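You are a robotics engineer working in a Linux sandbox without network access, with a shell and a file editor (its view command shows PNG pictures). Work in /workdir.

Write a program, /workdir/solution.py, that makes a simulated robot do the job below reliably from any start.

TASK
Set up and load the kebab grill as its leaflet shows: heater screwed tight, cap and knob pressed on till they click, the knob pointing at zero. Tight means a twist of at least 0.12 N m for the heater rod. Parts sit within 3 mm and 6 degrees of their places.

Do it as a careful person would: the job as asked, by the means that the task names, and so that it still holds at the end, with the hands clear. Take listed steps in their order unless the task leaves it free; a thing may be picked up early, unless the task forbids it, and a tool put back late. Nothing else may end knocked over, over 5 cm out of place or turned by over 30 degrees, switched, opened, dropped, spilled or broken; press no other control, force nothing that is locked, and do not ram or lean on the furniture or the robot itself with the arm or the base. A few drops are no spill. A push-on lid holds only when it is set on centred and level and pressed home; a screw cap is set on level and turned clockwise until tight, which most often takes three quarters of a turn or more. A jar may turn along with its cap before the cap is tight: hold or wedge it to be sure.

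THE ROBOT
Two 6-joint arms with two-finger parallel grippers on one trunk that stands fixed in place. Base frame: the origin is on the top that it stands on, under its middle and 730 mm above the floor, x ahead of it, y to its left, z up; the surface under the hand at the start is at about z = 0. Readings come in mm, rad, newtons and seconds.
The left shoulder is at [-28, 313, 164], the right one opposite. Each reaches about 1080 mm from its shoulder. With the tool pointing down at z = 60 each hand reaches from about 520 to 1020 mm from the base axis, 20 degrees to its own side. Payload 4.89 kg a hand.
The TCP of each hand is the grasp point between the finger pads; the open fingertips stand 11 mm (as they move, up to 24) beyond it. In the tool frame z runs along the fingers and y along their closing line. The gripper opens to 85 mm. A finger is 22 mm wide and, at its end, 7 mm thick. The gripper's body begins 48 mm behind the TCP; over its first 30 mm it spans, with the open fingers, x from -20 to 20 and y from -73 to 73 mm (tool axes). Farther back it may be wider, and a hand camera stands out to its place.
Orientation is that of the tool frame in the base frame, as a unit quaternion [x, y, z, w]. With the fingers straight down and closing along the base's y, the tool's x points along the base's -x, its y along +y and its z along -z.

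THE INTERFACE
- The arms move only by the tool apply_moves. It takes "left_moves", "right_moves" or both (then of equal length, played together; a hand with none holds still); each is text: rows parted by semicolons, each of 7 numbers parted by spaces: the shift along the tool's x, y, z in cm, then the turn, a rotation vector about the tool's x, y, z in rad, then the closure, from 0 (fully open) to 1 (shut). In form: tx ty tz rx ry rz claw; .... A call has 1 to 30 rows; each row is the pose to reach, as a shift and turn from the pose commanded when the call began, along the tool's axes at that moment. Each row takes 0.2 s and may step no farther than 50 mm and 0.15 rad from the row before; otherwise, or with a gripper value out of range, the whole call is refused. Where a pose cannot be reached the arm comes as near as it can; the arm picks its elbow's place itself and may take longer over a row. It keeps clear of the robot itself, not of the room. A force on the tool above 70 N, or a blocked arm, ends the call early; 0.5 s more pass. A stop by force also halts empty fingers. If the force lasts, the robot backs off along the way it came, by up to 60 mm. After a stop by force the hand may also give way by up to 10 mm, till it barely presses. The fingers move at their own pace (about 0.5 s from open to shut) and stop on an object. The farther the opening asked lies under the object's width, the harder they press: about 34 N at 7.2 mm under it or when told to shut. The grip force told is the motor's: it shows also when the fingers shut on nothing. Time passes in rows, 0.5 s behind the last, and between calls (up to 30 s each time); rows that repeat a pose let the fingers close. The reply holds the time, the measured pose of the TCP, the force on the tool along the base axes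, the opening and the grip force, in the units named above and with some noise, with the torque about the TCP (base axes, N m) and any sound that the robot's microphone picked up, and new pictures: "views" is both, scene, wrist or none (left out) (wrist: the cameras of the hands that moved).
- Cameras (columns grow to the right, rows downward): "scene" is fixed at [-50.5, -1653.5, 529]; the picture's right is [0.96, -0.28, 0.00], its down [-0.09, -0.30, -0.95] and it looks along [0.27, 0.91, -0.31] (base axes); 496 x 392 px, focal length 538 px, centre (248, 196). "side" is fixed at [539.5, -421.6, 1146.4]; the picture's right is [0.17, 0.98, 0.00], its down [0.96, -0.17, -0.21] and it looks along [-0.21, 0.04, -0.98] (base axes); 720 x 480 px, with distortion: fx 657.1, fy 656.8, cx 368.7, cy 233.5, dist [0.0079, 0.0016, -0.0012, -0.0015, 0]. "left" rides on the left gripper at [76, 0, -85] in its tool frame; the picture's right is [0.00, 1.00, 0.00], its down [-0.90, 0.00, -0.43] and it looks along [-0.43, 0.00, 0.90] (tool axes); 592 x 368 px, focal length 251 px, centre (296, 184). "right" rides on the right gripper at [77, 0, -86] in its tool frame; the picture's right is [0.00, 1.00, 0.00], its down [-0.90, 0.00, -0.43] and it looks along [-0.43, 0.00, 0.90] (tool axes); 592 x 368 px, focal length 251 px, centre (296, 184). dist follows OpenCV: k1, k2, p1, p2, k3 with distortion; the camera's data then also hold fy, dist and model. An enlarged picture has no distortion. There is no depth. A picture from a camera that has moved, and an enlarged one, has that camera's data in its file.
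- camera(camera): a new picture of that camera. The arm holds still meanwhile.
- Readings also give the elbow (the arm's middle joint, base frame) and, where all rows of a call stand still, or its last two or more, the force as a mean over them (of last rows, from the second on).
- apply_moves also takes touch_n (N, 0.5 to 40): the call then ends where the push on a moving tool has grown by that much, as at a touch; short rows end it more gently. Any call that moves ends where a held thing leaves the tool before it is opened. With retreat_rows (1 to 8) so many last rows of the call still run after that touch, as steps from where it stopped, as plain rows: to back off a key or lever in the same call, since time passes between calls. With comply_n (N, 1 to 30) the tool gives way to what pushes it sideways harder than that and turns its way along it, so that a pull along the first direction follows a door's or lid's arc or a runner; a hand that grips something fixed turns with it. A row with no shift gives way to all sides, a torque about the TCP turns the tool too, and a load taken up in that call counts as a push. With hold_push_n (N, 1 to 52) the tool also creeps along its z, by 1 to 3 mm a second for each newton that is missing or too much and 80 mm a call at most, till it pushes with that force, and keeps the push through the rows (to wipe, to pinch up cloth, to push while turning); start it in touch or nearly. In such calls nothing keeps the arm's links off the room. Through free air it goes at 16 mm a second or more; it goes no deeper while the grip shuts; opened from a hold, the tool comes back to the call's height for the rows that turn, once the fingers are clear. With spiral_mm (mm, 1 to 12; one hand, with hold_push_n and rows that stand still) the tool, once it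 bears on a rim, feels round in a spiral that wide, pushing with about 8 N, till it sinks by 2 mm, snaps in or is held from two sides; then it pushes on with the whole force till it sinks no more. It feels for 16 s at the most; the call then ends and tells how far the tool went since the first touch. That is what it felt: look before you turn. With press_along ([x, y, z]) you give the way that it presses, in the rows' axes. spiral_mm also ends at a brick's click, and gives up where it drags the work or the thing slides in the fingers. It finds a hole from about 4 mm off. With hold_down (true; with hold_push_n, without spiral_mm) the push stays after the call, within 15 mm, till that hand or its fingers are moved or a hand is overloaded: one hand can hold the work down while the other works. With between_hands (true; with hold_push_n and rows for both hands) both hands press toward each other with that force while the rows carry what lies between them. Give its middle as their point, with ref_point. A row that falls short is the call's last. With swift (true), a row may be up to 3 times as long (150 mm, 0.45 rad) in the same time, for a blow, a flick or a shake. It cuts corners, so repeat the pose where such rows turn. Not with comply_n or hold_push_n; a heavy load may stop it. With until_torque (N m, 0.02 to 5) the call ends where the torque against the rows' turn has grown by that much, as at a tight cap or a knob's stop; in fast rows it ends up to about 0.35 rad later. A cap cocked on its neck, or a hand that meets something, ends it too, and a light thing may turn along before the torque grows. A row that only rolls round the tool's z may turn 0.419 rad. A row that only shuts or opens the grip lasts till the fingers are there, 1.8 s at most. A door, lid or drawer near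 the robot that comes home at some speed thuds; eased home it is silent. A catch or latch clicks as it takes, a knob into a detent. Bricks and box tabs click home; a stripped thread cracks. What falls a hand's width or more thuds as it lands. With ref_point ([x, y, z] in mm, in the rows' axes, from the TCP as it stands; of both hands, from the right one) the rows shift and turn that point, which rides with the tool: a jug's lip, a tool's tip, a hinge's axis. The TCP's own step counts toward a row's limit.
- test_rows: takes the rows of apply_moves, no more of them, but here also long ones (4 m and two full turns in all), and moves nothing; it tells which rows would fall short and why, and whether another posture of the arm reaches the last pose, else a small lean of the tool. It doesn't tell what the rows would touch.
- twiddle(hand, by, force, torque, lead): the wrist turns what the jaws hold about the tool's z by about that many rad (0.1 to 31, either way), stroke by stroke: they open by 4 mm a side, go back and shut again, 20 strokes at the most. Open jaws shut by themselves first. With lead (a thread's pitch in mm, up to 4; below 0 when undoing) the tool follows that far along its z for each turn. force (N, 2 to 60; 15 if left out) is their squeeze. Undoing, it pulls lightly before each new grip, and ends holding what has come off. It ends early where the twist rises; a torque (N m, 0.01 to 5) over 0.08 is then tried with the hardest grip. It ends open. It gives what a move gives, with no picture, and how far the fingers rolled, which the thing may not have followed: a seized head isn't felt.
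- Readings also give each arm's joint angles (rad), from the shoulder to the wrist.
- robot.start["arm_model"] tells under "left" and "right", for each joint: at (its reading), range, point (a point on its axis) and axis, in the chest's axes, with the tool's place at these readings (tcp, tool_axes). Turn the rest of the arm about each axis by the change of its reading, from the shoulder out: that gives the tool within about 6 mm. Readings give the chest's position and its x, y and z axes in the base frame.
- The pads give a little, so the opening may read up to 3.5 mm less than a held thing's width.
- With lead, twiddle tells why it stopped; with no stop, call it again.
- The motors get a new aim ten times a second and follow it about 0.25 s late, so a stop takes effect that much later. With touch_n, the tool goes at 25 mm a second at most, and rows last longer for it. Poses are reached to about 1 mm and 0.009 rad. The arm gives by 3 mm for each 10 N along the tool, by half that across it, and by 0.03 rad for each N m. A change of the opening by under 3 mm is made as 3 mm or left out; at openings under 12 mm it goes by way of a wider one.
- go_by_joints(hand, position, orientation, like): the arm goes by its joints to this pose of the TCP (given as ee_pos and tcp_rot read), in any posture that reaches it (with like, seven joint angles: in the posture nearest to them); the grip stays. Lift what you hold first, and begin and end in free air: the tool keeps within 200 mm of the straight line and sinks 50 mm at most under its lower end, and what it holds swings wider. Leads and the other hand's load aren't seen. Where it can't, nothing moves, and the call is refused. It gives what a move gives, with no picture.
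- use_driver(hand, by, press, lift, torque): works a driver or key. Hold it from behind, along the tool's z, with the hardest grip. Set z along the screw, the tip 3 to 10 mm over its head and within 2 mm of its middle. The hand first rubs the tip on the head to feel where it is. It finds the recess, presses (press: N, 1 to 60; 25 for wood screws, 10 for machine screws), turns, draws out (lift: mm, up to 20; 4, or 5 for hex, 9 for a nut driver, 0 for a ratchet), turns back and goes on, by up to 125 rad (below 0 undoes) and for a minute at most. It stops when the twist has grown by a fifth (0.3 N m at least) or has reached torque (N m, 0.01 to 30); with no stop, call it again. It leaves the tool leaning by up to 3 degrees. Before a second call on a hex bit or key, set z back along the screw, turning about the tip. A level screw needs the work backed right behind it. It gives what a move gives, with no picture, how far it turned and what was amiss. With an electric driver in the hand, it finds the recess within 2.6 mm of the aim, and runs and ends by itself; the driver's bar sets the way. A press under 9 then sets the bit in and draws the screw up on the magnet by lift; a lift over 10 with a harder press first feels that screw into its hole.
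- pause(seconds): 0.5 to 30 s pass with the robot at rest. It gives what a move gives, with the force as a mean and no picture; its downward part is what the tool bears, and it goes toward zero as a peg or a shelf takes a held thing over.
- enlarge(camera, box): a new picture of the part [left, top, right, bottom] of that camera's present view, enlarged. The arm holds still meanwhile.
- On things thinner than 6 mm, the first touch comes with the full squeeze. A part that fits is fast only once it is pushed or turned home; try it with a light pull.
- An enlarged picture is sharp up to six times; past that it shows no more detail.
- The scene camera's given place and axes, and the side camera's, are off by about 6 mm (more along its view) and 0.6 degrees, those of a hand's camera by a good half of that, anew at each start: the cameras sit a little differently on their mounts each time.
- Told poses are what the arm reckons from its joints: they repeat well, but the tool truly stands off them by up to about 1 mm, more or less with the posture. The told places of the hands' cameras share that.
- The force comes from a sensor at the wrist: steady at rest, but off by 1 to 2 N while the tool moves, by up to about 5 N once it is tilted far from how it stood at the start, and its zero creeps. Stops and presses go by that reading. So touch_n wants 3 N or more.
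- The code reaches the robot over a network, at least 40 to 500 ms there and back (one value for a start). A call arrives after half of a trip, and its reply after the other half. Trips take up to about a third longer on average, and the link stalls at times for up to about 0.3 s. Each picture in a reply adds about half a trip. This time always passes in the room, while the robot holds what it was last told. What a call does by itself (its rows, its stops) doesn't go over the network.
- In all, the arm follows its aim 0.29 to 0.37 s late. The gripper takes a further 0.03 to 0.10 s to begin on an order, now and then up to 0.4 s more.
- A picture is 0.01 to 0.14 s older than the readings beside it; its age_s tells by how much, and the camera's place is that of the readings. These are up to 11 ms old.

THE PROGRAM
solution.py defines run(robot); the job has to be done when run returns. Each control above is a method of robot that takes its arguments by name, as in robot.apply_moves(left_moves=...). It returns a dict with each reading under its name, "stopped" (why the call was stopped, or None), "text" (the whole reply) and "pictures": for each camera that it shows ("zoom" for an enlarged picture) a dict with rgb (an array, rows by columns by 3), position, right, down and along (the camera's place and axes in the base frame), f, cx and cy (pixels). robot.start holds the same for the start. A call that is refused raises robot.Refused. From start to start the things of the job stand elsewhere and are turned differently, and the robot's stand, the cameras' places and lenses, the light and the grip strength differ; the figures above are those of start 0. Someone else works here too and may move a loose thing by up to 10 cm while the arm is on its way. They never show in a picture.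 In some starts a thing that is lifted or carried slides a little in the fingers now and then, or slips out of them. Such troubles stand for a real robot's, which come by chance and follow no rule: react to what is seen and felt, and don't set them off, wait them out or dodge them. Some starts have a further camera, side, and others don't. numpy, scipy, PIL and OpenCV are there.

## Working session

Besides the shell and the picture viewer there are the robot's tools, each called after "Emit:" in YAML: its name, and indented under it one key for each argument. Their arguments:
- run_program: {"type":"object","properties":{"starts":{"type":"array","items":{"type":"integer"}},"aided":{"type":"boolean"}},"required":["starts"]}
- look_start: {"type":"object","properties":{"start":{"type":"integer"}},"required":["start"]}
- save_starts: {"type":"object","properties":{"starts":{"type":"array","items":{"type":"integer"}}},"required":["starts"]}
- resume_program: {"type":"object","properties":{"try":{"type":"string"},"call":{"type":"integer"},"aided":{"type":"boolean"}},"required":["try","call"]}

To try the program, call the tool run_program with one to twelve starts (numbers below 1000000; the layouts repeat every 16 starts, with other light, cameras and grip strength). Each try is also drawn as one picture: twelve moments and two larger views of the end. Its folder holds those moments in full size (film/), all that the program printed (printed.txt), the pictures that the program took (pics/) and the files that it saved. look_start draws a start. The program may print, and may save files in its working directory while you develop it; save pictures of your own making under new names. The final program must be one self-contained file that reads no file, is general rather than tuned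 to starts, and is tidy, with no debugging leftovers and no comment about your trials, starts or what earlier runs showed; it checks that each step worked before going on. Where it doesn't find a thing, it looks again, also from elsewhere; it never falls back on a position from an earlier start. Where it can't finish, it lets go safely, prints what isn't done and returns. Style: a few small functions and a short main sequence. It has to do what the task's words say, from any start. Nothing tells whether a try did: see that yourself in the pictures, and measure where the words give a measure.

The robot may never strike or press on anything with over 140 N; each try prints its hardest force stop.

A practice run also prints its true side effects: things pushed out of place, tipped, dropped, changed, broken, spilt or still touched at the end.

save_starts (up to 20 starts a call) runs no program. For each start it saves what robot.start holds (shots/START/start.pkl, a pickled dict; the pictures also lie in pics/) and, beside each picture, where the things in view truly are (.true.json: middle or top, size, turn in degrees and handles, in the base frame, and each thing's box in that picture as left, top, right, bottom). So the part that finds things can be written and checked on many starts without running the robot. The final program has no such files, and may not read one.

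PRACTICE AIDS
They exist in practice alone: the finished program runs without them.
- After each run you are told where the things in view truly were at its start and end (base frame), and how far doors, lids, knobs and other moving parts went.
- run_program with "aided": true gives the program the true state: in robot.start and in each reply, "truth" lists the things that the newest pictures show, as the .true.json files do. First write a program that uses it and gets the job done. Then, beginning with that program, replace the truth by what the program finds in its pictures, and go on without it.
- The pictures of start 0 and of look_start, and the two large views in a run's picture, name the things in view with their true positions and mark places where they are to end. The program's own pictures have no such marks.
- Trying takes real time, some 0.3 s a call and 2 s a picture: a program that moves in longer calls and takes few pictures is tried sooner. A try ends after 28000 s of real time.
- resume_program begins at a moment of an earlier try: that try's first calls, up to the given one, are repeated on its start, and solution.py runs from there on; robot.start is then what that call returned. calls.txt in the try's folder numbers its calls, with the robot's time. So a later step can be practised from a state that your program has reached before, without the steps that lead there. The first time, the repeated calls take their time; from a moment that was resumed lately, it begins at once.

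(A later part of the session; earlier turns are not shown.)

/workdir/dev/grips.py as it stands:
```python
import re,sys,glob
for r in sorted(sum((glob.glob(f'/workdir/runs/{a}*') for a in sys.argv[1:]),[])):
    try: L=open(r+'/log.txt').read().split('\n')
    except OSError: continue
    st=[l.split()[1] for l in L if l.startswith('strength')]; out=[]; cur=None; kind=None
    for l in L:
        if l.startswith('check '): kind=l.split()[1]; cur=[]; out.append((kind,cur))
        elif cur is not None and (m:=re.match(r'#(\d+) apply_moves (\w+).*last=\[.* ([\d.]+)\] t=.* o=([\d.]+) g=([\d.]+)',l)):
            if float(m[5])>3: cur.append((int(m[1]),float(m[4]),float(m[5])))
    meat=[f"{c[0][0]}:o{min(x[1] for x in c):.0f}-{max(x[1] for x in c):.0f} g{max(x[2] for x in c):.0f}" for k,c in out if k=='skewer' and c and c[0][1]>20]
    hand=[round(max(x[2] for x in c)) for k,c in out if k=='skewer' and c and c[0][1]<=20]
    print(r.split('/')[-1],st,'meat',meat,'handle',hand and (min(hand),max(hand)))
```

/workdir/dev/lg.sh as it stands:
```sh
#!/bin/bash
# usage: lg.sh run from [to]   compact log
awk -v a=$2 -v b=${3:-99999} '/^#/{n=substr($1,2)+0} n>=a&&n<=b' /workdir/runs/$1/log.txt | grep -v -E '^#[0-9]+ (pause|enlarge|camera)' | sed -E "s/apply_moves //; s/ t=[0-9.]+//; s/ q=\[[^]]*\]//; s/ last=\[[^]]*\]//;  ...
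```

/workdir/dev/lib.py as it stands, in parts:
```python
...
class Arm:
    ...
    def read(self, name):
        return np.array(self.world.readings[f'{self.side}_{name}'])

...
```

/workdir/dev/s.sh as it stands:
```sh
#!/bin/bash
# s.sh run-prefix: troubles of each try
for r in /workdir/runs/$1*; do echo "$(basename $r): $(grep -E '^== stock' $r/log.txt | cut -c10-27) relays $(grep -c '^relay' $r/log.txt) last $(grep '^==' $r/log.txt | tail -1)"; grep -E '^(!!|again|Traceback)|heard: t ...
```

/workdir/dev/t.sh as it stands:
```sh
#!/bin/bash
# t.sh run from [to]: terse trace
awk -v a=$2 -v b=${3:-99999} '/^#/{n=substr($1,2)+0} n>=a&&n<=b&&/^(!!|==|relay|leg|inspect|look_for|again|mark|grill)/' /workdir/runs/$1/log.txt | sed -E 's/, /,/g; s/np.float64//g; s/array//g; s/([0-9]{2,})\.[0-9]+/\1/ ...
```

```bash
cd /workdir; cat src/20_view.py src/35_detect.py
```

```text
# ---------------------------------------------------------------- pictures

class View:
    """A picture with its camera's pose; `hidden` marks the pixels that are not to be looked at."""

    def __init__(self, picture, arm, robot_spheres):
        axes = Rotation.from_matrix(np.stack([picture[k] for k in ('right', 'down', 'along')], -1)).as_matrix()
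        self.told = pose(axes, picture['position'])
        self.side, self.T = arm.side, self.told @ arm.mount
        self.f, self.centre = picture['f'], np.array([picture['cx'], picture['cy']]) - 0.5
        self.rgb, self.robot = picture['rgb'], robot_spheres
        self.hide(())

    def hide(self, parts):
        """Marks the robot and these parts as hidden."""
        layer.cache_clear()
        self.hidden = np.zeros(self.rgb.shape[:2], np.uint8)
        for *centre, radius in np.vstack([self.robot] + [part.spheres() + (0, 0, 0, 3) for part in parts]):
            outline = apply(pointing(centre - at(self.T), centre), radius * ring(12))
            if self.depth(outline).min() > 5:
                cv2.fillConvexPoly(self.hidden, self.project(outline).round().astype(np.int32), 1)

    def depth(self, points):
        return (points - at(self.T)) @ axis_of(self.T)

    def project(self, points):
        local = (points - at(self.T)) @ self.T[:3, :3]
        return self.centre + self.f * local[..., :2] / np.maximum(local[..., 2:], 1)


def sample(image, pixels, outside=0):
    """The image's values at these pixels, of any shape."""
    flat = np.asarray(pixels, np.float32).reshape(-1, 2)
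    rows = np.resize(flat, (-(-len(flat) // 1024), 1024, 2))
    values = cv2.remap(image, rows, None, cv2.INTER_LINEAR, borderValue=(outside,) * 4)
    return values.reshape(rows.shape[0] * 1024, -1)[:len(flat)].reshape(pixels.shape[:-1] + image.shape[2:])


def stereo(a, b, middle, near, far):
    """Surface points around `middle`, between two depths, from two views that were taken side by side."""
    if (at(b.T) - at(a.T)) @ a.T[:3, 0] < 0:
        a, b = b, a
    base = at(b.T) - at(a.T)
    axes = pointing(base, towards=axis_of(a.T))[:3, :3] @ [[0, 0, 1], [0, -1, 0], [1, 0, 0]]
    least = int(a.f * norm(base) / far)
    count = (int(a.f * norm(base) / near) - least) // 16 * 16 + 16
    local = (middle - at(a.T)) @ axes
    height, width = a.hidden.shape
    pixels = grid(np.arange(height) - height / 2, np.arange(-count, width) - width / 2)[:, ::-1].reshape(height, -1, 2)
    rays = (pixels / a.f + local[:2] / local[2]) @ axes[:, :2].T + axes[:, 2]
    seen = a.project(at(a.T) + 1000 * rays), b.project(at(b.T) + 1000 * (rays - least / a.f * axes[:, 0]))
    images = [cv2.GaussianBlur(sample(view.rgb, p), (0, 0), 0.8) for view, p in zip((a, b), seen)]
    matcher = cv2.StereoSGBM_create(0, count, 5, P1=600, P2=4000, disp12MaxDiff=1, preFilterCap=31, uniquenessRatio=10,
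                                    speckleWindowSize=200, speckleRange=1, mode=cv2.STEREO_SGBM_MODE_SGBM_3WAY)
    disparity = matcher.compute(*images) / 16
    points = at(a.T) + rays * (a.f * norm(base) / (np.maximum(disparity, 1) + least))[..., None]
    good = (disparity > 1) & (disparity < count - 2)
    for view in (a, b):
        good &= sample(view.hidden, view.project(points), 1) == 0
    return points[good]


def levelled(points):
    """Surface points, raised or lowered so that the table's top among them lies at zero."""
    plan = np.c_[points[:, :2] - points[:, :2].mean(0), np.ones(len(points))]
    low = np.abs(points[:, 2]) < 25
    plane = np.r_[0, 0, np.percentile(points[low, 2], 35)]
    for tolerance in (8, 5, 3, 2, 2):
        near = np.abs(points[:, 2] - plan @ plane) < tolerance
        plane = np.linalg.lstsq(plan[near], points[near, 2], rcond=None)[0]
    return points - np.outer(plan @ plane, Z)


def agreement(points, view, surface):
    """For each point: 1 if the surface seen from a view passes through it, -1 if it lies beyond it, else 0."""
    depths = np.full(np.add(view.hidden.shape, 4) // 2, np.nan)
    rows, columns = depths.shape

    def cells(p):
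        return tuple(np.clip(view.project(p) / 2 + 1, 0, (columns - 1, rows - 1)).astype(int).T[::-1])

    np.fmin.at(depths, cells(surface), view.depth(surface))
    depths[[0, -1]] = depths[:, [0, -1]] = np.nan
    gap = depths[cells(points)] - view.depth(points)
    return (np.abs(gap) < 14).astype(int) - (gap > 22)


def height_map(points, corner, shape, cell, share, least):
    """The height under which a share of each cell's points lie; NaN for cells with too few."""
    cells = np.round((points[:, :2] - corner) / cell).astype(int)
    inside = ((cells >= 0) & (cells < shape)).all(1)
    numbers, z = np.ravel_multi_index(cells[inside].T, shape), points[inside, 2]
    order = np.lexsort((z, numbers))
    numbers, first, count = np.unique(numbers[order], return_index=True, return_counts=True)
    heights = np.full(shape, np.nan)
    heights.flat[numbers[count >= least]] = z[order][first + (share * (count - 1)).astype(int)][count >= least]
    return heights


# How many there are of each kind, and the least score that counts as seeing one, in the order of their claims.
STOCK = {CAP: (1, 0.36), HEATER: (1, 0.3), KNOB: (1, 0.35), CUP: (8, 0.27), TUBE: (1, 0.2), SKEWER: (8, 0.15)}


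def lying(kind, count):
    return shift(kind.radius * Z) @ turn(Z, circle(count)) @ turn(Y, np.pi / 2) @ inv(kind.middle)


def attitudes_of(kind):
    """The ways in which a kind may rest, in groups from the most likely on."""
    standing, over = [np.eye(4)], [shift(kind.length * Z) @ DOWN]
    if kind is SKEWER:
        pitch, yaw = grid([0, 0.35], circle(24)).T
        return [turn(Z, yaw) @ turn(Y, np.pi / 2 - pitch) @ shift(-112 * Z)]
    return {HEATER: [standing, lying(kind, 32)], TUBE: [standing, lying(kind, 36)[:18]],
            KNOB: [standing, lying(kind, 16)[:8], over], CAP: [standing, over], CUP: [standing, over]}[kind]


def spots_for(kind, views, box):
    """Where to search in a box (two corners), and how far apart; a skewer is searched for by its green ring."""
    step = 5 if kind is TUBE else 3
    spots = grid(*(np.arange(*ends, step) for ends in np.transpose(box)), [15, 35, 55] if kind is SKEWER else [5])
    if kind is not SKEWER:
        return spots, step
    green = sum(sample(layer(view, 0, 0.6), view.project(spots))[:, 0] > 0.27 for view in views)
    return spots[green >= 2], step


def overlap(part, others):
    pairs = [pair for other in others for pair in ((part, other), (other, part))]
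    return any(cylinder_distance(a.middle[None], b.solids())[0] < 4 for a, b in pairs)


def examine(part, views, known):
    """A rough find, fitted closely; a cap counts for nothing where a cup, which looks much like it, fits better."""
    views = views_of(part.middle, views)
    fit = refine(part, views, 9, 0.25 if part.kind in (SKEWER, CUP) else 0.08, known)
    if part.kind is CAP and refine(Part(CUP, fit.T), views, 9, 0.08, known).score > 1.15 * fit.score:
        fit.score = 0
    return fit


def detect(kind, views, box, known, wanted, credit):
    """Up to `wanted` parts of a kind that the views show within a box, besides the known things.

    Skewers get a second round, for those that lie under others."""
    for view in views:
        view.hide([part for part in known if kind in (TUBE, KNOB) and part.kind is not GRILL])
    spots, step = spots_for(kind, views, box)
    found, fits = [], []
    for attitudes in attitudes_of(kind) * (1 + (kind is SKEWER)) if len(spots) else ():
        sure = [part for part in found if part.score > 1.25 * STOCK[kind][1]]
        if len(sure) < wanted:
            rough = [p for p in search(kind, attitudes, spots, views, 100, step) if not overlap(p, known + sure)]
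            for part in sorted(rough, key=lambda p: -p.score * credit(p))[:3 * wanted + 5]:
                fits.append(examine(part, views, known + sure))
                fits[-1].score *= credit(fits[-1])
            found = []
            for part in sorted(fits, key=lambda p: -p.score):
                if part.score > STOCK[kind][1] and not overlap(part, known + found):
                    found.append(part)
    for view in views:
        view.hide(())
    return found[:wanted]


def mark_angle(T, views):
    """The direction of the red mark on a knob at T, about its z; None if no mark shows."""
    plan = grid(*[np.arange(-10.4, 10.5, 0.2)] * 2)
    plan = plan[norm(plan, axis=1) < 10.5]
    face = apply(T, np.c_[plan, np.full(len(plan), KNOB.length + 1)])
    ways = []
    for view in (view for view in views if unit(at(view.T) - face[0]) @ axis_of(T) > 0.3):
        logs = np.log(sample(view.rgb, view.project(face)) + 8.0)
        red = logs[:, 0] - logs[:, 1] - np.median(logs[:, 0] - logs[:, 1])
        mark = plan[red > max(0.3, np.percentile(red, 98) / 2)]
        if 300 < len(mark) < 1300:
            way = np.linalg.eigh(np.cov(mark.T))[1][:, 1]
            ways.append(way * np.sign(way @ mark.mean(0)))
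    return np.arctan2(*np.sum(ways, 0)[::-1]) if ways else None
```

```bash
cd /workdir/dev; cat c.sh; C=1 W=150 ./c.sh 062_start159 756 766; echo; C=1 W=150 ./c.sh 062_start159 937 945
```

```text
#!/bin/bash
W=${W:-600} /workdir/dev/lg.sh "$@" | sed -E "s/,'press_along': \[[^]]*\]//; s/\{'touch_n': ([0-9]+)\}/T\1/; s/the force on the tool changed.*/TOUCH/; s/; the commanded pose.*//; s/stopped in row ([0-9]+) \([a-z ]*\)/stop\1/; s/ hardest press of base.*//" | cut -c1-${C:-190}
c
#
#
#
#
#
#
#
!
=
#
#

c
#
#
#
#
#
#
#
!
=
#
```

```bash
cd /workdir/dev; C=150 ./c.sh 062_start159 756 765; echo; C=150 ./c.sh 062_start159 937 944
```

```text
check skewer 0.35 [-0.32,-0.62,0.0]
#758 right T6 rows=11 p=[53.9,-711.8,48.3] F=[2.4,0.4,-0.4] M=[-0.03,0.16,0.12] o=29.6 g=0.2
#759 right T4 rows=11 p=[56.4,-715.3,28.6] F=[1.7,1.0,-0.3] M=[-0.1,0.09,0.01] o=29.6 g=0.1
#760 right  rows=1 p=[56.4,-715.3,28.6] F=[1.9,0.7,-0.3] M=[-0.07,0.11,0.07] o=20.7 g=0.0
#761 right  rows=1 p=[56.4,-715.3,28.5] F=[2.0,0.3,-0.4] M=[-0.03,0.11,0.1] o=17.7 g=0.0
#762 right  rows=1 p=[56.4,-715.4,28.6] F=[2.1,0.2,0.2] M=[-0.06,0.14,0.09] o=16.0 g=23.5
#763 right T10 rows=3 p=[56.6,-715.4,40.3] F=[2.1,-0.2,-1.9] M=[0.06,0.08,0.16] o=16.0 g=23.5
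#764 right  rows=5 p=[56.3,-715.4,90.8] F=[1.8,0.5,-1.1] M=[-0.01,0.02,0.05] o=11.6 g=0.1 | stop5: the held thing left the tool
!! 764 the skewer is not in the hand
== skewer 4 764 1442
#765 right  rows=1 p=[56.3,-715.4,90.4] F=[2.0,0.8,-0.9] M=[-0.05,0.06,0.03] o=23.5 g=0.0

check skewer 0.3 [-0.49,-1.15,0.0]
#938 right T6 rows=12 p=[388.4,-677.7,49.5] F=[-0.5,0.3,0.4] M=[-0.08,-0.08,-0.03] o=29.6 g=0.1
#939 right T4 rows=11 p=[384.4,-678.1,30.1] F=[-1.2,-0.2,0.5] M=[-0.01,-0.2,-0.04] o=29.6 g=0.0
#940 right  rows=1 p=[384.4,-678.1,30.1] F=[-0.8,0.0,0.5] M=[-0.03,-0.13,-0.02] o=20.4 g=0.0
#941 right  rows=1 p=[384.4,-678.1,30.0] F=[-0.9,0.1,0.5] M=[-0.03,-0.15,-0.02] o=17.7 g=0.0
#942 right  rows=1 p=[384.4,-678.1,30.1] F=[-0.9,0.0,0.9] M=[0.03,-0.14,-0.03] o=16.0 g=18.9
#943 right T10 rows=3 p=[384.1,-677.5,41.7] F=[-0.9,0.4,-1.1] M=[-0.02,-0.09,-0.02] o=16.0 g=19.2
#944 right  rows=5 p=[384.5,-678.6,104.8] F=[-0.7,0.9,-0.2] M=[-0.17,-0.07,0.01] o=11.6 g=0.0 | stop5: the held thing left the tool
!! 944 the skewer is not in the hand
== skewer 1 944 1752
```

Emit:
run_program:
  starts: [176,163,164,165,166,172]

```text
start 176: the program ran to its end; ended at 2499 s after 1086 calls; force stops 0; side effects: none; picture: runs/063_start176/film.png
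truly, at the start (base frame, mm): grill base middle [333.0, -430.0, 38.0], turned -92.0 degrees; drip cup middle [240.0, -243.0, 19.0], turned 90.0 degrees; lamb skewer middle [145.0, -753.0, 17.0], turned 135.0 degrees; drip cup middle [481.0, 47.0, 9.0], turned 11.0 degrees; lamb skewer middle [357.0, -692.0, 16.0], turned -149.0 degrees; drip cup middle [41.0, -205.0, 9.0], turned 142.0 degrees; lamb skewer middle [225.0, -494.0, 35.0], turned -116.0 degrees; drip cup middle [320.0, -188.0, 19.0], turned -97.0 degrees; lamb skewer middle [254.0, -531.0, 40.0], turned 6.0 degrees; drip cup middle [240.0, -100.0, 19.0], turned 90.0 degrees; lamb skewer middle [168.0, -674.0, 22.0], turned 126.0 degrees; drip cup middle [316.0, -101.0, 19.0], turned 90.0 degrees; lamb skewer middle [473.0, -596.0, 15.0], turned -34.0 degrees; drip cup middle [155.0, -206.0, 9.0], turned 5.0 degrees; lamb skewer middle [143.0, -564.0, 15.0], turned 25.0 degrees; drip cup middle [218.0, -24.0, 19.0], turned -119.0 degrees
truly, at the end (base frame, mm): grill base middle [334.0, -427.0, 38.0], turned -93.0 degrees; drip cup middle [433.0, -460.0, 59.0], turned 30.0 degrees; lamb skewer middle [440.0, -403.0, 139.0], turned 15.0 degrees; drip cup middle [299.0, -397.0, 59.0], turned -142.0 degrees; lamb skewer middle [341.0, -363.0, 139.0], turned 13.0 degrees; drip cup middle [341.0, -360.0, 59.0], turned -126.0 degrees; lamb skewer middle [297.0, -451.0, 139.0], turned 112.0 degrees; drip cup middle [436.0, -404.0, 59.0], turned 176.0 degrees; lamb skewer middle [300.0, -401.0, 139.0], turned -95.0 degrees; drip cup middle [335.0, -496.0, 59.0], turned -165.0 degrees; lamb skewer middle [338.0, -492.0, 139.0], turned -24.0 degrees; drip cup middle [397.0, -362.0, 59.0], turned -33.0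 degrees; lamb skewer middle [401.0, -364.0, 139.0], turned 167.0 degrees; drip cup middle [391.0, -498.0, 59.0], turned 177.0 degrees; lamb skewer middle [394.0, -501.0, 139.0], turned 148.0 degrees; drip cup middle [297.0, -454.0, 59.0], turned -13.0 degrees
The grill is set up and loaded.
1086 1

start 163: the program ran to its end; ended at 2547 s after 1147 calls; force stops 0; side effects: none; picture: runs/063_start163/film.png
truly, at the start (base frame, mm): grill base middle [342.0, -495.0, 38.0], turned -90.0 degrees; drip cup middle [237.0, -325.0, 19.0], turned 90.0 degrees; lamb skewer middle [165.0, -597.0, 16.0], turned 65.0 degrees; drip cup middle [313.0, -325.0, 19.0], turned 90.0 degrees; lamb skewer middle [482.0, -733.0, 15.0], turned -18.0 degrees; drip cup middle [94.0, -279.0, 9.0], turned -2.0 degrees; lamb skewer middle [153.0, -748.0, 15.0], turned -66.0 degrees; drip cup middle [328.0, -233.0, 19.0], turned -152.0 degrees; lamb skewer middle [307.0, -764.0, 25.0], turned -91.0 degrees; drip cup middle [227.0, -196.0, 19.0], turned -97.0 degrees; lamb skewer middle [200.0, -936.0, 16.0], turned 121.0 degrees; drip cup middle [62.0, -164.0, 9.0], turned -47.0 degrees; lamb skewer middle [373.0, -709.0, 21.0], turned -96.0 degrees; drip cup middle [307.0, -119.0, 19.0], turned -96.0 degrees; lamb skewer middle [166.0, -539.0, 15.0], turned -111.0 degrees; drip cup middle [403.0, -16.0, 9.0], turned 111.0 degrees
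truly, at the end (base frame, mm): grill base middle [345.0, -483.0, 38.0], turned -112.0 degrees; drip cup middle [428.0, -547.0, 59.0], turned -64.0 degrees; lamb skewer middle [377.0, -424.0, 139.0], turned -20.0 degrees; drip cup middle [449.0, -494.0, 59.0], turned 53.0 degrees; lamb skewer middle [433.0, -546.0, 139.0], turned 18.0 degrees; drip cup middle [374.0, -421.0, 59.0], turned -48.0 degrees; lamb skewer middle [326.0, -551.0, 139.0], turned -7.0 degrees; drip cup middle [376.0, -569.0, 59.0], turned -22.0 degrees; lamb skewer middle [376.0, -573.0, 139.0], turned 157.0 degrees; drip cup middle [427.0, -442.0, 59.0], turned -112.0 degrees; lamb skewer middle [302.0, -492.0, 139.0], turned -8.0 degrees; drip cup middle [322.0, -443.0, 59.0], turned 98.0 degrees; lamb skewer middle [428.0, -438.0, 139.0], turned 8.0 degrees; drip cup middle [323.0, -548.0, 59.0], turned 4.0 degrees; lamb skewer middle [452.0, -497.0, 139.0], turned 8.0 degrees; drip cup middle [301.0, -497.0, 59.0], turned -177.0 degrees
The grill is set up and loaded.
1147 3

start 164: the program ran to its end; ended at 2252 s after 1039 calls; force stops 0; side effects: none; picture: runs/063_start164/film.png
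truly, at the start (base frame, mm): grill base middle [342.0, -95.0, 38.0], turned -90.0 degrees; drip cup middle [161.0, 31.0, 9.0], turned 89.0 degrees; lamb skewer middle [406.0, -459.0, 25.0], turned 164.0 degrees; drip cup middle [198.0, 207.0, 17.0], turned -84.0 degrees; lamb skewer middle [299.0, -540.0, 15.0], turned -86.0 degrees; drip cup middle [41.0, 266.0, 9.0], turned -119.0 degrees; lamb skewer middle [513.0, -333.0, 22.0], turned -4.0 degrees; drip cup middle [87.0, 90.0, 9.0], turned -102.0 degrees; lamb skewer middle [431.0, -476.0, 15.0], turned 164.0 degrees; drip cup middle [520.0, 236.0, 9.0], turned -104.0 degrees; lamb skewer middle [248.0, -380.0, 16.0], turned 27.0 degrees; drip cup middle [324.0, 153.0, 19.0], turned -147.0 degrees; lamb skewer middle [477.0, -231.0, 15.0], turned 149.0 degrees; drip cup middle [237.0, 289.0, 19.0], turned 90.0 degrees; lamb skewer middle [420.0, -357.0, 27.0], turned 65.0 degrees; drip cup middle [332.0, 327.0, 16.0], turned 76.0 degrees
truly, at the end (base frame, mm): grill base middle [342.0, -94.0, 38.0], turned -91.0 degrees; drip cup middle [443.0, -67.0, 59.0], turned 104.0 degrees; lamb skewer middle [305.0, -62.0, 139.0], turned 116.0 degrees; drip cup middle [347.0, -27.0, 59.0], turned 76.0 degrees; lamb skewer middle [305.0, -119.0, 139.0], turned -150.0 degrees; drip cup middle [306.0, -122.0, 59.0], turned 118.0 degrees; lamb skewer middle [446.0, -70.0, 139.0], turned 35.0 degrees; drip cup middle [443.0, -123.0, 59.0], turned 171.0 degrees; lamb skewer middle [403.0, -163.0, 139.0], turned 54.0 degrees; drip cup middle [403.0, -163.0, 59.0], turned -89.0 degrees; lamb skewer middle [446.0, -127.0, 139.0], turned 180.0 degrees; drip cup middle [404.0, -27.0, 59.0], turned 118.0 degrees; lamb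 skewer middle [346.0, -166.0, 139.0], turned 144.0 degrees; drip cup middle [306.0, -66.0, 59.0], turned -1.0 degrees; lamb skewer middle [343.0, -27.0, 139.0], turned 140.0 degrees; drip cup middle [346.0, -163.0, 59.0], turned 11.0 degrees
The grill is set up and loaded.
1039 2

start 165: the program ran to its end; ended at 2719 s after 1106 calls; force stops 0; side effects: none; picture: runs/063_start165/film.png
truly, at the start (base frame, mm): grill base middle [336.0, -399.0, 38.0], turned -89.0 degrees; drip cup middle [237.0, -225.0, 19.0], turned 90.0 degrees; lamb skewer middle [401.0, -579.0, 15.0], turned 82.0 degrees; drip cup middle [528.0, -88.0, 9.0], turned 102.0 degrees; lamb skewer middle [308.0, -605.0, 31.0], turned -107.0 degrees; drip cup middle [237.0, -154.0, 19.0], turned 90.0 degrees; lamb skewer middle [389.0, -650.0, 16.0], turned -55.0 degrees; drip cup middle [109.0, -307.0, 9.0], turned -160.0 degrees; lamb skewer middle [207.0, -717.0, 25.0], turned -179.0 degrees; drip cup middle [306.0, -27.0, 19.0], turned 41.0 degrees; lamb skewer middle [165.0, -542.0, 15.0], turned -22.0 degrees; drip cup middle [138.0, -210.0, 9.0], turned 97.0 degrees; lamb skewer middle [276.0, -724.0, 51.0], turned 138.0 degrees; drip cup middle [15.0, -115.0, 9.0], turned 107.0 degrees; lamb skewer middle [223.0, -529.0, 23.0], turned -35.0 degrees; drip cup middle [420.0, 70.0, 9.0], turned -75.0 degrees
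truly, at the end (base frame, mm): grill base middle [336.0, -399.0, 38.0], turned -89.0 degrees; drip cup middle [437.0, -426.0, 59.0], turned 16.0 degrees; lamb skewer middle [438.0, -430.0, 139.0], turned 151.0 degrees; drip cup middle [341.0, -467.0, 59.0], turned 151.0 degrees; lamb skewer middle [400.0, -331.0, 139.0], turned 111.0 degrees; drip cup middle [398.0, -466.0, 59.0], turned -131.0 degrees; lamb skewer middle [342.0, -327.0, 139.0], turned 16.0 degrees; drip cup middle [436.0, -369.0, 59.0], turned -155.0 degrees; lamb skewer middle [400.0, -470.0, 139.0], turned 165.0 degrees; drip cup middle [339.0, -330.0, 59.0], turned -48.0 degrees; lamb skewer middle [302.0, -431.0, 139.0], turned -29.0 degrees; drip cup middle [397.0, -330.0, 59.0], turned -170.0 degrees; lamb skewer middle [345.0, -469.0, 139.0], turned -5.0 degrees; drip cup middle [300.0, -427.0, 59.0], turned -77.0 degrees; lamb skewer middle [440.0, -372.0, 139.0], turned 108.0 degrees; drip cup middle [299.0, -371.0, 59.0], turned 136.0 degrees
The grill is set up and loaded.
1106 3

start 166: the program ran to its end; ended at 11507 s after 4595 calls; force stops 0; side effects: none; picture: runs/063_start166/film.png
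truly, at the start (base frame, mm): grill base middle [343.0, -145.0, 38.0], turned -90.0 degrees; drip cup middle [122.0, 48.0, 9.0], turned -44.0 degrees; lamb skewer middle [395.0, -484.0, 15.0], turned -43.0 degrees; drip cup middle [150.0, -79.0, 9.0], turned 180.0 degrees; lamb skewer middle [159.0, -282.0, 15.0], turned 107.0 degrees; drip cup middle [330.0, 320.0, 9.0], turned 6.0 degrees; lamb skewer middle [278.0, -584.0, 24.0], turned -138.0 degrees; drip cup middle [297.0, 138.0, 19.0], turned -32.0 degrees; lamb skewer middle [160.0, -173.0, 15.0], turned -19.0 degrees; drip cup middle [289.0, 235.0, 19.0], turned -76.0 degrees; lamb skewer middle [276.0, -258.0, 41.0], turned 142.0 degrees; drip cup middle [102.0, 146.0, 9.0], turned 72.0 degrees; lamb skewer middle [426.0, -345.0, 15.0], turned 159.0 degrees; drip cup middle [113.0, 266.0, 9.0], turned 48.0 degrees; lamb skewer middle [330.0, -468.0, 25.0], turned 113.0 degrees; drip cup middle [481.0, 305.0, 9.0], turned -66.0 degrees
truly, at the end (base frame, mm): grill base middle [342.0, -144.0, 38.0], turned -91.0 degrees; drip cup middle [404.0, -76.0, 59.0], turned 93.0 degrees; lamb skewer middle [302.0, -114.0, 139.0], turned -36.0 degrees; drip cup middle [443.0, -117.0, 59.0], turned -118.0 degrees; lamb skewer middle [440.0, -176.0, 139.0], turned 92.0 degrees; drip cup middle [346.0, -212.0, 59.0], turned -51.0 degrees; lamb skewer middle [406.0, -215.0, 139.0], turned 179.0 degrees; drip cup middle [443.0, -173.0, 59.0], turned 74.0 degrees; lamb skewer middle [494.0, -67.0, 15.0], turned -177.0 degrees; drip cup middle [402.0, -212.0, 59.0], turned -90.0 degrees; lamb skewer middle [342.0, -209.0, 139.0], turned 95.0 degrees; drip cup middle [347.0, -76.0, 59.0], turned -122.0 degrees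; lamb skewer middle [443.0, -112.0, 139.0], turned 180.0 degrees; drip cup middle [306.0, -172.0, 59.0], turned -147.0 degrees; lamb skewer middle [350.0, -78.0, 139.0], turned 94.0 degrees; drip cup middle [306.0, -115.0, 59.0], turned -99.0 degrees
Stopped: a skewer was not found.
Not in place: 1 x skewer, 1 x knob.
4595 16

start 172: the program ran to its end; ended at 2872 s after 1215 calls; force stops 0; side effects: none; picture: runs/063_start172/film.png
truly, at the start (base frame, mm): grill base middle [342.0, 5.0, 38.0], turned -90.0 degrees; drip cup middle [268.0, 370.0, 19.0], turned -60.0 degrees; lamb skewer middle [100.0, -240.0, 15.0], turned 115.0 degrees; drip cup middle [313.0, 175.0, 19.0], turned 90.0 degrees; lamb skewer middle [382.0, -269.0, 15.0], turned 20.0 degrees; drip cup middle [237.0, 246.0, 19.0], turned 90.0 degrees; lamb skewer middle [352.0, -434.0, 15.0], turned -80.0 degrees; drip cup middle [74.0, 103.0, 9.0], turned -130.0 degrees; lamb skewer middle [162.0, -260.0, 15.0], turned 141.0 degrees; drip cup middle [156.0, 281.0, 9.0], turned 143.0 degrees; lamb skewer middle [392.0, -205.0, 15.0], turned -161.0 degrees; drip cup middle [620.0, 307.0, 9.0], turned -179.0 degrees; lamb skewer middle [171.0, -181.0, 20.0], turned -68.0 degrees; drip cup middle [47.0, 257.0, 9.0], turned -154.0 degrees; lamb skewer middle [467.0, -83.0, 15.0], turned -28.0 degrees; drip cup middle [471.0, 472.0, 9.0], turned -10.0 degrees
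truly, at the end (base frame, mm): grill base middle [345.0, 6.0, 38.0], turned -89.0 degrees; drip cup middle [350.0, -62.0, 59.0], turned -133.0 degrees; lamb skewer middle [309.0, 34.0, 139.0], turned 49.0 degrees; drip cup middle [446.0, -21.0, 59.0], turned -89.0 degrees; lamb skewer middle [406.0, 79.0, 139.0], turned -3.0 degrees; drip cup middle [445.0, 36.0, 59.0], turned -151.0 degrees; lamb skewer middle [314.0, -22.0, 139.0], turned 54.0 degrees; drip cup middle [407.0, -62.0, 59.0], turned 115.0 degrees; lamb skewer middle [352.0, 77.0, 139.0], turned -146.0 degrees; drip cup middle [405.0, 75.0, 59.0], turned -80.0 degrees; lamb skewer middle [448.0, -17.0, 139.0], turned 121.0 degrees; drip cup middle [310.0, -23.0, 59.0], turned -178.0 degrees; lamb skewer middle [411.0, -62.0, 139.0], turned 61.0 degrees; drip cup middle [309.0, 34.0, 59.0], turned 103.0 degrees; lamb skewer middle [353.0, -59.0, 139.0], turned -101.0 degrees; drip cup middle [348.0, 75.0, 59.0], turned 145.0 degrees
The grill is set up and loaded.
1215 2
```

```bash
cd /workdir/dev; ./s.sh 063; python3 grips.py 063 | cut -c1-220; for r in ../runs/063*; do grep "^mark" $r/log.txt | tr '\n' ' '; done
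```

```text
063_start163: [1, 1, 1, 8, 1, 8] relays 9 last == knob 0 1144 2315
261 cup is not in hand;711 skewer is not in hand;807 skewer is not in hand;again: skewer could not be lined up;

063_start164: [1, 1, 1, 8, 1, 8] relays 6 last == knob 0 1036 2090
279 cup is not in hand;875 a skewer is not where it was seen;

063_start165: [1, 1, 1, 8, 1, 8] relays 11 last == knob 0 1103 2494
380 cup is not in hand;718 no way to move skewer;734 fingers met something beside skewer;

063_start166: [1, 1, 1, 8, 1, 8] relays 13 last == skewer 1 4593 7849
#670 THUD;670 left HELD held thing left tool;828 left HELD held thing left tool;#981 THUD;981 right HELD held thing left tool;1851 a skewer was not found;2088 a skewer was not found;2302 a skewer was not found;2539 a skewer was not found;2774 a skewer was not found;3000 a skewer was not found;3216 a skewer was not found;3435 a skewer was not found;3684 a skewer was not found;3907 a skewer was not found;4137 a skewer was not found;4367 a skewer was not found;4593 a skewer was not found;

063_start172: [1, 1, 1, 8, 1, 8] relays 12 last == knob 0 1212 2586
937 a skewer is not where it was seen;1066 no way to move knob;

063_start176: [1, 1, 1, 8, 1, 8] relays 14 last == knob 0 1083 2255
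128 fingers met something beside skewer;

063_start163 ['23.3', '21.4'] meat ['569:o29-30 g18', '624:o28-28 g15', '684:o29-29 g17', '747:o29-29 g17', '955:o28-28 g17'] handle (11, 12)
063_start164 ['34.6', '35.9'] meat ['567:o28-28 g12', '680:o29-29 g16', '949:o29-29 g14'] handle (17, 20)
063_start165 ['34.5', '29.2'] meat ['568:o28-28 g17', '754:o28-28 g16', '822:o28-28 g16'] handle (16, 20)
063_start166 ['20.9', '27.8'] meat ['520:o29-29 g17', '950:o28-28 g20', '1440:o28-28 g13'] handle (12, 18)
063_start172 ['37.6', '39.2'] meat ['740:o28-28 g13', '799:o28-28 g15', '1007:o28-28 g18'] handle (20, 28)
063_start176 ['40.4', '45.5'] meat ['603:o28-28 g11', '675:o29-29 g14', '735:o29-29 g14', '795:o28-28 g10', '855:o29-29 g18'] handle (21, 26)
mark -0.02 mark 0.09 mark -0.27 mark -1.35 mark -0.37 
```

```bash
cd /workdir/dev; C=170 ./c.sh 063_start166 660 673; echo; C=170 ./c.sh 063_start166 818 830;  echo; C=170 ./c.sh 063_start166 972 984
```

```text
check skewer 0.32 [-0.22,0.14,0.0]
#661 left T6 rows=11 p=[199.0,-14.3,46.3] F=[0.1,3.5,2.5] M=[-0.15,-0.13,0.28] o=30.0 g=0.1
#662 left T4 rows=10 p=[199.0,-14.3,26.2] F=[-0.2,3.0,2.7] M=[-0.09,-0.17,0.25] o=30.0 g=0.0
#663 left  rows=1 p=[199.0,-14.2,26.2] F=[-0.2,3.1,2.8] M=[-0.08,-0.17,0.27] o=21.2 g=0.0
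#664 left  rows=1 p=[199.0,-14.2,26.2] F=[-0.1,3.3,2.9] M=[-0.09,-0.18,0.28] o=18.0 g=0.0
#665 left  rows=1 p=[199.0,-14.2,26.2] F=[-0.2,2.4,3.0] M=[-0.02,-0.2,0.23] o=16.0 g=13.2
#666 left T10 rows=3 p=[199.1,-14.2,38.6] F=[0.2,3.1,2.5] M=[-0.08,-0.13,0.22] o=15.6 g=14.8
#667 left  rows=5 p=[198.9,-14.0,101.3] F=[0.3,2.6,1.5] M=[-0.05,-0.11,0.15] o=15.6 g=14.5
#668 left  rows=9 p=[187.2,-11.7,307.3] F=[-0.6,3.5,1.2] M=[-0.02,-0.15,0.31] o=15.2 g=13.7
#669 left  rows=16 p=[445.5,-92.1,453.0] F=[-1.3,0.5,-2.0] M=[-0.17,-0.23,0.07] o=15.2 g=13.7
#670 left  rows=10 p=[445.6,-147.7,321.9] F=[-0.5,0.5,-0.4] M=[-0.1,-0.16,0.04] o=10.4 g=0.1 | heard: thud / stop7: the held thing left the tool
!! 670 the left arm was held up: stop7: the held thing left the tool
== skewer 6 670 1594
#671 left  rows=1 p=[445.5,-147.8,321.8] F=[-0.8,0.7,-0.2] M=[-0.12,-0.19,0.03] o=24.4 g=0.1
#672 left  rows=7 p=[444.4,-143.8,397.0] F=[0.1,0.9,-0.4] M=[-0.14,-0.1,-0.01] o=24.4 g=0.1
#673 left  rows=10 p=[419.3,-118.2,327.1] F=[-1.1,2.1,1.6] M=[-0.26,-0.16,0.1] o=24.4 g=0.1

#818 left  rows=13 p=[129.6,-45.5,100.9] F=[3.0,0.9,3.1] M=[-0.32,0.21,0.38] o=30.4 g=0.1
check skewer 0.31 [0.16,0.1,0.0]
#821 left T6 rows=11 p=[130.3,-45.5,46.5] F=[3.4,-0.2,3.3] M=[-0.25,0.24,0.44] o=30.4 g=0.0
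#822 left T4 rows=11 p=[129.9,-46.1,26.2] F=[2.7,0.0,3.3] M=[-0.26,0.18,0.37] o=30.4 g=0.1
#823 left  rows=1 p=[130.0,-46.0,26.3] F=[3.0,0.0,2.8] M=[-0.21,0.21,0.39] o=21.2 g=0.1
#824 left  rows=1 p=[130.0,-46.1,26.3] F=[2.7,-0.1,3.1] M=[-0.23,0.18,0.36] o=17.2 g=0.0
#825 left  rows=1 p=[130.0,-46.1,26.3] F=[2.7,-0.3,3.4] M=[-0.18,0.19,0.38] o=16.0 g=14.3
#826 left T10 rows=3 p=[130.0,-46.1,38.0] F=[3.1,-0.7,2.3] M=[-0.23,0.23,0.37] o=16.0 g=14.3
#827 left  rows=5 p=[129.9,-46.3,101.8] F=[2.1,0.5,2.1] M=[-0.32,0.14,0.27] o=16.0 g=14.5
#828 left  rows=26 p=[268.2,-192.6,276.4] F=[0.7,-0.2,1.0] M=[-0.03,0.06,0.09] o=10.8 g=0.1 | stop16: the held thing left the tool
!! 828 the left arm was held up: stop16: the held thing left the tool
== skewer 6 828 1908
#829 left  rows=1 p=[268.3,-192.7,276.3] F=[1.0,0.0,1.0] M=[-0.05,0.1,0.1] o=24.0 g=0.1
#830 left  rows=7 p=[265.8,-201.4,351.1] F=[2.4,-0.2,0.2] M=[0.03,0.21,0.18] o=24.0 g=0.0

check skewer 0.34 [0.32,-0.43,0.0]
#974 right T6 rows=12 p=[159.9,54.5,46.2] F=[-0.9,-1.0,1.1] M=[0.12,-0.08,0.01] o=30.4 g=0.1
#975 right T4 rows=10 p=[160.1,54.6,26.9] F=[-0.2,-0.8,0.6] M=[0.03,-0.02,-0.09] o=30.4 g=0.0
#976 right  rows=1 p=[160.2,54.5,27.0] F=[-0.2,-0.6,0.8] M=[0.03,-0.01,-0.09] o=21.6 g=0.0
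#977 right  rows=1 p=[160.2,54.5,26.9] F=[-0.8,-0.8,0.7] M=[0.04,-0.07,-0.03] o=17.6 g=0.0
#978 right  rows=1 p=[160.2,54.6,27.0] F=[-0.7,-0.7,1.0] M=[0.03,-0.06,-0.04] o=16.0 g=14.8
#979 right T10 rows=3 p=[160.0,54.6,37.9] F=[-1.0,-0.6,-0.6] M=[0.05,-0.08,0.0] o=16.0 g=14.4
#980 right  rows=5 p=[160.1,55.1,102.9] F=[-0.9,-0.9,-1.0] M=[0.03,-0.06,-0.02] o=16.0 g=14.4
#981 right  rows=8 p=[159.8,54.2,282.1] F=[-1.3,-0.9,0.0] M=[-0.04,-0.12,0.02] o=10.8 g=0.0 | heard: thud / stop8: the held thing left the tool
!! 981 the right arm was held up: stop8: the held thing left the tool
== skewer 6 981 2184
#982 right  rows=1 p=[159.8,54.3,281.9] F=[-0.9,-0.9,0.4] M=[0.01,-0.07,-0.02] o=24.0 g=0.1
#983 right  rows=7 p=[159.6,54.2,357.2] F=[-0.5,-0.7,0.4] M=[0.02,-0.04,-0.06] o=24.0 g=0.1
#984 right  rows=12 p=[400.1,-98.9,327.3] F=[-1.3,0.0,-0.2] M=[-0.03,-0.2,0.02] o=24.0 g=0.1
```

```bash
cd /workdir/dev; W=4500 ./t.sh 063_start166 480 1860
```

```text
i cup [112,264,0] [0,0,1] 0.8;leg 3.1 right [0,0.3,-0.9] 66;== cup 0 503 1271;i sk [331,-387,14] [0.5,0.8,0] 0.3;INF;relay 14 right [-1,0,0] [85,262,14] [0.5,-0.8,0];i sk [89,263,14] [0.4,-0.8,0] 0.4;leg 1.1 left [-0.6,0,-0.7] 30;== sk 7 561 1395;i sk [392,-428,14] [0.3,0.9,0] 0.4;INF;relay 4 right [-1,0,0] [85,-131,14] [0.5,0.8,0];i sk [85,-131,14] [0.5,0.8,0] 0.4;leg 1.5 right [-0.6,0,-0.7] 30;== sk 6 622 1507;i sk [189,-88,14] [-0.3,-0.9,0] 0.4;INF;relay 3.4 left [-1,0,0] [52,-99,14] [0.8,0.5,0];i sk [52,-100,14] [0.8,0.5,0] 0.3;leg 1.8 left [-0.6,0,-0.7] 30;!! 670 the left arm was held up: stopped in row 7 (left hand): the held thing left the tool; the commanded pose is now the measured one;== sk 6 670 1594;grill 0.4 [0.8,0.7,0] 0.2;look_for sk [450,-162,0];look_for sk [400,-144,0];look_for sk [570,-144,0];look_for sk [400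,-364,0];inspect? sk [330,-643,30] 0.2 [339,-650,24] 0.4;look_for sk [230,-144,0];look_for sk [320,-344,0];look_for sk [94,317,0];look_for sk [150,-393,0];look_for sk [60,295,0];look_for sk [230,-364,0];inspect? sk [330,-547,22] 0.1 [332,-550,14] 0.2;look_for sk [60,-364,0];look_for sk [230,295,0];i sk [73,-308,14] [0.9,0.2,0] 0.4;INF;relay 5.5 left [-0.9,0.2,0] [130,124,14] [0,-1,0];i sk [130,124,14] [0,-1,0] 0.4;leg 2.1 left [-0.6,0,-0.7] 30;!! 828 the left arm was held up: stopped in row 16 (left hand): the held thing left the tool; the commanded pose is now the measured one;== sk 6 828 1908;grill 0.3 [1.1,0.6,0] 0.4;look_for sk [257,-155,0];inspect? sk [253,-141,57] 0.4 [252,-140,60] 0.4;look_for sk [230,-144,0];look_for sk [60,-144,0];look_for sk [230,75,0];look_for sk [400,75,0];look_for sk [320,-344,0];look_for sk [150,-393,0];look_for sk [60,515,0];look_for sk [230,-584,0];inspect? sk [339,-643,-14] 0.2 [338,-650,24] 0.2;look_for sk [60,-584,0];look_for sk [400,-364,0];inspect? sk [353,-624,70] 0.1 [338,-650,24] 0.2;inspect? sk [217,-625,4.8] 0.1 [224,-621,10] 0;look_for sk [230,-364,0];i sk [252,-141,61] [-0.4,-0.8,-0.3] 0.4;INF;relay 12 left [-1,0,0] [160,-113,14] [0,1,0];i sk [158,-114,14] [0,1,0] 0.4;leg 1.7 right [-0.6,0,-0.7] 30;!! 981 the right arm was held up: stopped in row 8 (right hand): the held thing left the tool; the commanded pose is now the measured one;== sk 6 981 2184;grill 0.4 [1,0,0] 0.2;look_for sk [158,-26,0];inspect? sk [191,-115,14] 0.3 [191,-115,14] 0.4;look_for sk [60,75,0];look_for sk [230,75,0];inspect? sk [194,106,49] 0.1 [202,105,14] 0.1;look_for sk [60,-144,0];inspect? sk [202,-99,-2.4] 0.2 [191,-116,14] 0.4;look_for sk [400,295,0];look_for sk [230,515,0];look_for sk [60,-364,0];look_for sk [570,-364,0];look_for sk [400,-584,0];inspect?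 sk [246,-488,-5.1] 0.2 [247,-503,24] 0.2;look_for sk [230,295,0];look_for sk [320,-344,0];look_for sk [94,317,0];i sk [191,-115,14] [0,1,0] 0.3;leg 3 right [-0.6,0.1,-0.7] 30;== sk 5 1129 2430;look_for sk [150,-393,0];look_for sk [570,-584,0];inspect? sk [343,-560,57] 0.2 [332,-550,14] 0.2;look_for sk [230,-584,0];inspect? sk [313,-547,44] 0.1 [333,-550,14] 0.3;look_for sk [400,515,0];look_for sk [400,-364,0];i sk [247,-504,24] [0.9,0.4,0] 0.4;INF;relay 7.4 right [-0.7,0.4,-0.4] [85,-221,14] [0.5,0.8,0];i sk [87,-222,14] [0.5,0.8,0] 0.4;leg 2.7 left [-0.6,0,-0.7] 30;== sk 4 1245 2650;look_for sk [230,-364,0];look_for sk [230,515,0];look_for sk [60,75,0];look_for sk [60,-364,0];look_for sk [570,-364,0];look_for sk [400,-584,0];look_for sk [230,-804,0];i sk [333,-550,14] [0.6,0.7,0] 0.4;INF;relay 7.4 right [-1,0,0] [534,-247,14] [-0.5,-0.8,0];i sk [535,-248,14] [-0.5,-0.8,0] 0.4;leg 3.2 right [-0.6,0,-0.7] 30;== sk 3 1358 2866;look_for sk [60,-804,0];look_for sk [230,295,0];look_for sk [320,-344,0];look_for sk [94,317,0];look_for sk [150,-393,0];inspect? sk [214,-657,-22] 0.1 [195,-644,-32] 0.1;look_for sk [400,295,0];look_for sk [400,-804,0];i sk [339,-650,24] [-0.6,0.7,0] 0.4;INF;relay 14 right [-0.9,-0.2,0] [534,-247,14] [-0.5,-0.8,0];i sk [531,-246,14] [-0.5,-0.8,0] 0.4;leg 3.3 right [-0.6,0,-0.7] 30;== sk 2 1482 3101;look_for sk [570,-145,0];look_for sk [570,294,0];look_for sk [570,74,0];look_for sk [570,-585,0];look_for sk [60,514,0];look_for sk [230,-585,0];look_for sk [60,-585,0];i sk [566,229,14] [-0.5,-0.8,0] 0.4;INF;relay 6 left [-0.9,0,-0.4] [160,244,14] [0,-1,0];i sk [163,243,21] [0,-0.9,0] 0.2;INF;relay 6.8 right [-1,0,0] [207,289,14] [-0.8,-0.5,0];i sk [207,288,14] [-0.8,-0.5,0] 0.4;leg 3 left [-0.6,0,-0.7] 30;== sk 1 1622 3362;look_for sk [400,515,0];look_for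 sk [570,515,0];look_for sk [400,-144,0];look_for sk
```

```bash
cd /workdir/dev; cat > drops.py <<'E'
import re,sys,glob,collections
tot=collections.Counter(); dr=collections.defaultdict(list)
for r in sorted(sum((glob.glob(f'/workdir/runs/{a}*') for a in sys.argv[1:]),[])):
    try: L=open(r+'/log.txt').read().split('\n')
    except OSError: continue
    kind=None; first=None; prev=None
    for l in L:
        if l.startswith('check '): kind=l.split()[1]; first=None
        m=re.match(r'#(\d+) apply_moves (\w+).* p=\[\s*([-\d.]+),\s*([-\d.]+),\s*([-\d.]+)\].* o=([\d.]+) g=([\d.]+)',l)
        if not m or not kind: continue
        o,g,z=float(m[6]),float(m[7]),float(m[5])
        if first is None and g>4:
            first=(o,g); key=(kind if kind!='skewer' else 'handle' if o<20 else 'meat', min(int(g//4*4),28) if kind=='skewer' else 0); tot[key]+=1
        if first and 'left the tool' in l: dr[key].append(f"{r.split('start')[-1]}:{m[1]}z{z:.0f}"+('' if abs(prev-first[0])<0.7 else f'({prev-first[0]:+.1f})')); kind=None
        prev=o
for k in sorted(tot): print(k,tot[k],len(dr[k]),' '.join(dr[k]))
E
python3 drops.py 044 045 046 047 048 049 051 052 054 055 06
```

```text
('cap', 0) 74 1 200:226z107
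('cup', 0) 608 14 40:294z115 41:366z124 41:396z128 102:541z42 104:366z131 112:373z103 115:372z116 115:536z247 154:508z107 148:242z90 170:365z117 162:293z115 162:327z52 165:380z43
('grill', 0) 88 0 
('handle', 4) 1 0 
('handle', 8) 17 2 163:711z84 163:807z118
('handle', 12) 77 3 166:670z322(-0.8) 166:828z276 166:981z282
('handle', 16) 348 12 40:864z89 35:973z81 35:1002z83 41:1022z249 41:1097z89 36:917z100 36:1055z45 102:654z184 112:685z152 115:914z281 135:967z289 159:944z105
('handle', 20) 287 8 34:533z290 119:636z103 119:696z213 141:821z264 134:691z102(-1.4) 148:962z91 150:930z85 159:764z91
('handle', 24) 108 9 114:751z110 114:956z483 141:955z294 138:731z101 138:1277z320 154:1067z272 154:1169z108 150:833z226 170:802z263
('handle', 28) 23 1 114:1046z315
('heater', 0) 75 1 34:105z220
('knob', 0) 104 1 35:1212z91
('meat', 4) 1 0 
('meat', 8) 21 1 154:673z497
('meat', 12) 78 1 109:921z120
('meat', 16) 92 1 128:704z110
('meat', 20) 46 0 
('meat', 24) 13 0 
('meat', 28) 2 0 
('tube', 0) 81 0 
```

```bash
cd /workdir/dev; grep -n "look_for skewer \[\(570\|450\|400\)\.[0-9]*, *\(-14\|-16\|7\)" -B3 ../runs/063_start166/log.txt | grep -E "enlarge|look_for" | cut -c1-70 | head -40; ls ../runs/063_start166/ck_* | wc -l; cat ck.py
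```

```text
887-#682 enlarge left {'box': [71, 5, 482, 260]} | 
888:look_for skewer [450.07, -162.65, 0.0]
894-#688 enlarge left {'box': [72, 4, 483, 260]} | 
895:look_for skewer [400.0, -144.61, 0.0]
902-#695 enlarge left {'box': [71, 4, 482, 259]} | 
903:look_for skewer [570.0, -144.61, 0.0]
1109-#870 enlarge left {'box': [71, 6, 481, 261]} | 
1110:look_for skewer [400.0, 75.39, 0.0]
1865-#1490 enlarge right {'box': [76, 11, 475, 258]} | 
1866:look_for skewer [570.0, -145.24, 0.0]
1879-#1502 enlarge right {'box': [74, 10, 473, 258]} | 
1880:look_for skewer [570.0, 74.76, 0.0]
2055-#1647 enlarge right {'box': [74, 10, 474, 259]} | 
2056:look_for skewer [400.0, -144.2, 0.0]
2088-#1676 enlarge right {'box': [74, 10, 473, 258]} | 
2089:look_for skewer [400.0, 75.8, 0.0]
2225-#1797 enlarge right {'box': [73, 10, 473, 258]} | 
2226:look_for skewer [570.0, -144.2, 0.0]
2248-#1816 enlarge right {'box': [75, 10, 475, 259]} | 
2249:look_for skewer [570.0, 75.8, 0.0]
2325-#1882 enlarge left {'box': [71, 5, 482, 260]} | 
2326:look_for skewer [400.0, -144.2, 0.0]
2364-#1916 enlarge left {'box': [71, 4, 482, 260]} | 
2365:look_for skewer [400.0, 75.8, 0.0]
2497-#2032 enlarge right {'box': [74, 10, 474, 258]} | 
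2498:look_for skewer [570.0, -144.2, 0.0]
2513-#2046 enlarge right {'box': [74, 10, 473, 258]} | 
2514:look_for skewer [570.0, 75.8, 0.0]
2593-#2114 enlarge left {'box': [70, 3, 482, 259]} | 
2594:look_for skewer [400.0, -144.2, 0.0]
2633-#2149 enlarge right {'box': [75, 9, 475, 257]} | 
2634:look_for skewer [400.0, 75.8, 0.0]
2747-#2250 enlarge right {'box': [74, 10, 474, 258]} | 
2748:look_for skewer [570.0, -144.2, 0.0]
2761-#2262 enlarge right {'box': [74, 10, 474, 259]} | 
2762:look_for skewer [570.0, 75.8, 0.0]
2843-#2333 enlarge left {'box': [71, 5, 481, 260]} | 
2844:look_for skewer [400.0, -144.2, 0.0]
2881-#2366 enlarge right {'box': [74, 11, 473, 259]} | 
2882:look_for skewer [400.0, 75.8, 0.0]
36
import pickle
KINDS={k.name:k for k in [GRILL,*STOCK]}
def dump(w,name,extra=None):
    d={k:v for k,v in w.__dict__.items() if k not in('robot','room','floor','arms','left','right','parts','grill','mirages','lost','_views','searched')}
    d['readings']={k:v for k,v in w.readings.items() if k not in('pictures',)}
    for k in('parts','mirages','lost'): d[k]=[{**p.__dict__,'kind':p.kind.name} for p in getattr(w,k)]
    d['armstate']=[(a.mount,a.closure,a.strength) for a in w.arms]; d['extra']=extra; k=w.votes>=2; d['points']=(w.points[k]*10).astype(np.int16); d['votes']=w.votes[k].astype(np.int8); d['grounds']=w.grounds.astype(np.float16); d.pop('ground',None)
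    pickle.dump(d,open(name,'wb'))
def restore(name,robot=None):
    d=pickle.load(open(name,'rb')); w=World.__new__(World); w.__dict__.update(d); w.robot=robot
    w.points=w.points/(10. if w.points.dtype==np.int16 else 1.); w.votes=w.votes.astype(float); w.grounds=np.float32(d['grounds'] if 'grounds' in d else [d['ground'],d['ground']*np.nan,d['ground']*np.nan])
    w.left,w.right=w.arms=[Arm(w,'left'),Arm(w,'right')]
    for a,(m,c,*s) in zip(w.arms,d['armstate']): a.mount,a.closure,a.strength=m,c,(s or [50])[0]
    w.searched=[]; w.clicked=d.get('clicked',False)
    for k in('parts','mirages','lost'): setattr(w,k,[Part(**{**p,'kind':KINDS[p['kind']]}) if isinstance(p,dict) else Part(KINDS[p[0]],*p[1:]) for p in d.get(k,[])])
    w.grill=w.parts[0]
    if 'sill' not in d: w.fence_in()
    if robot: w.readings.update(robot.start)
    w.map_room(); return w
```

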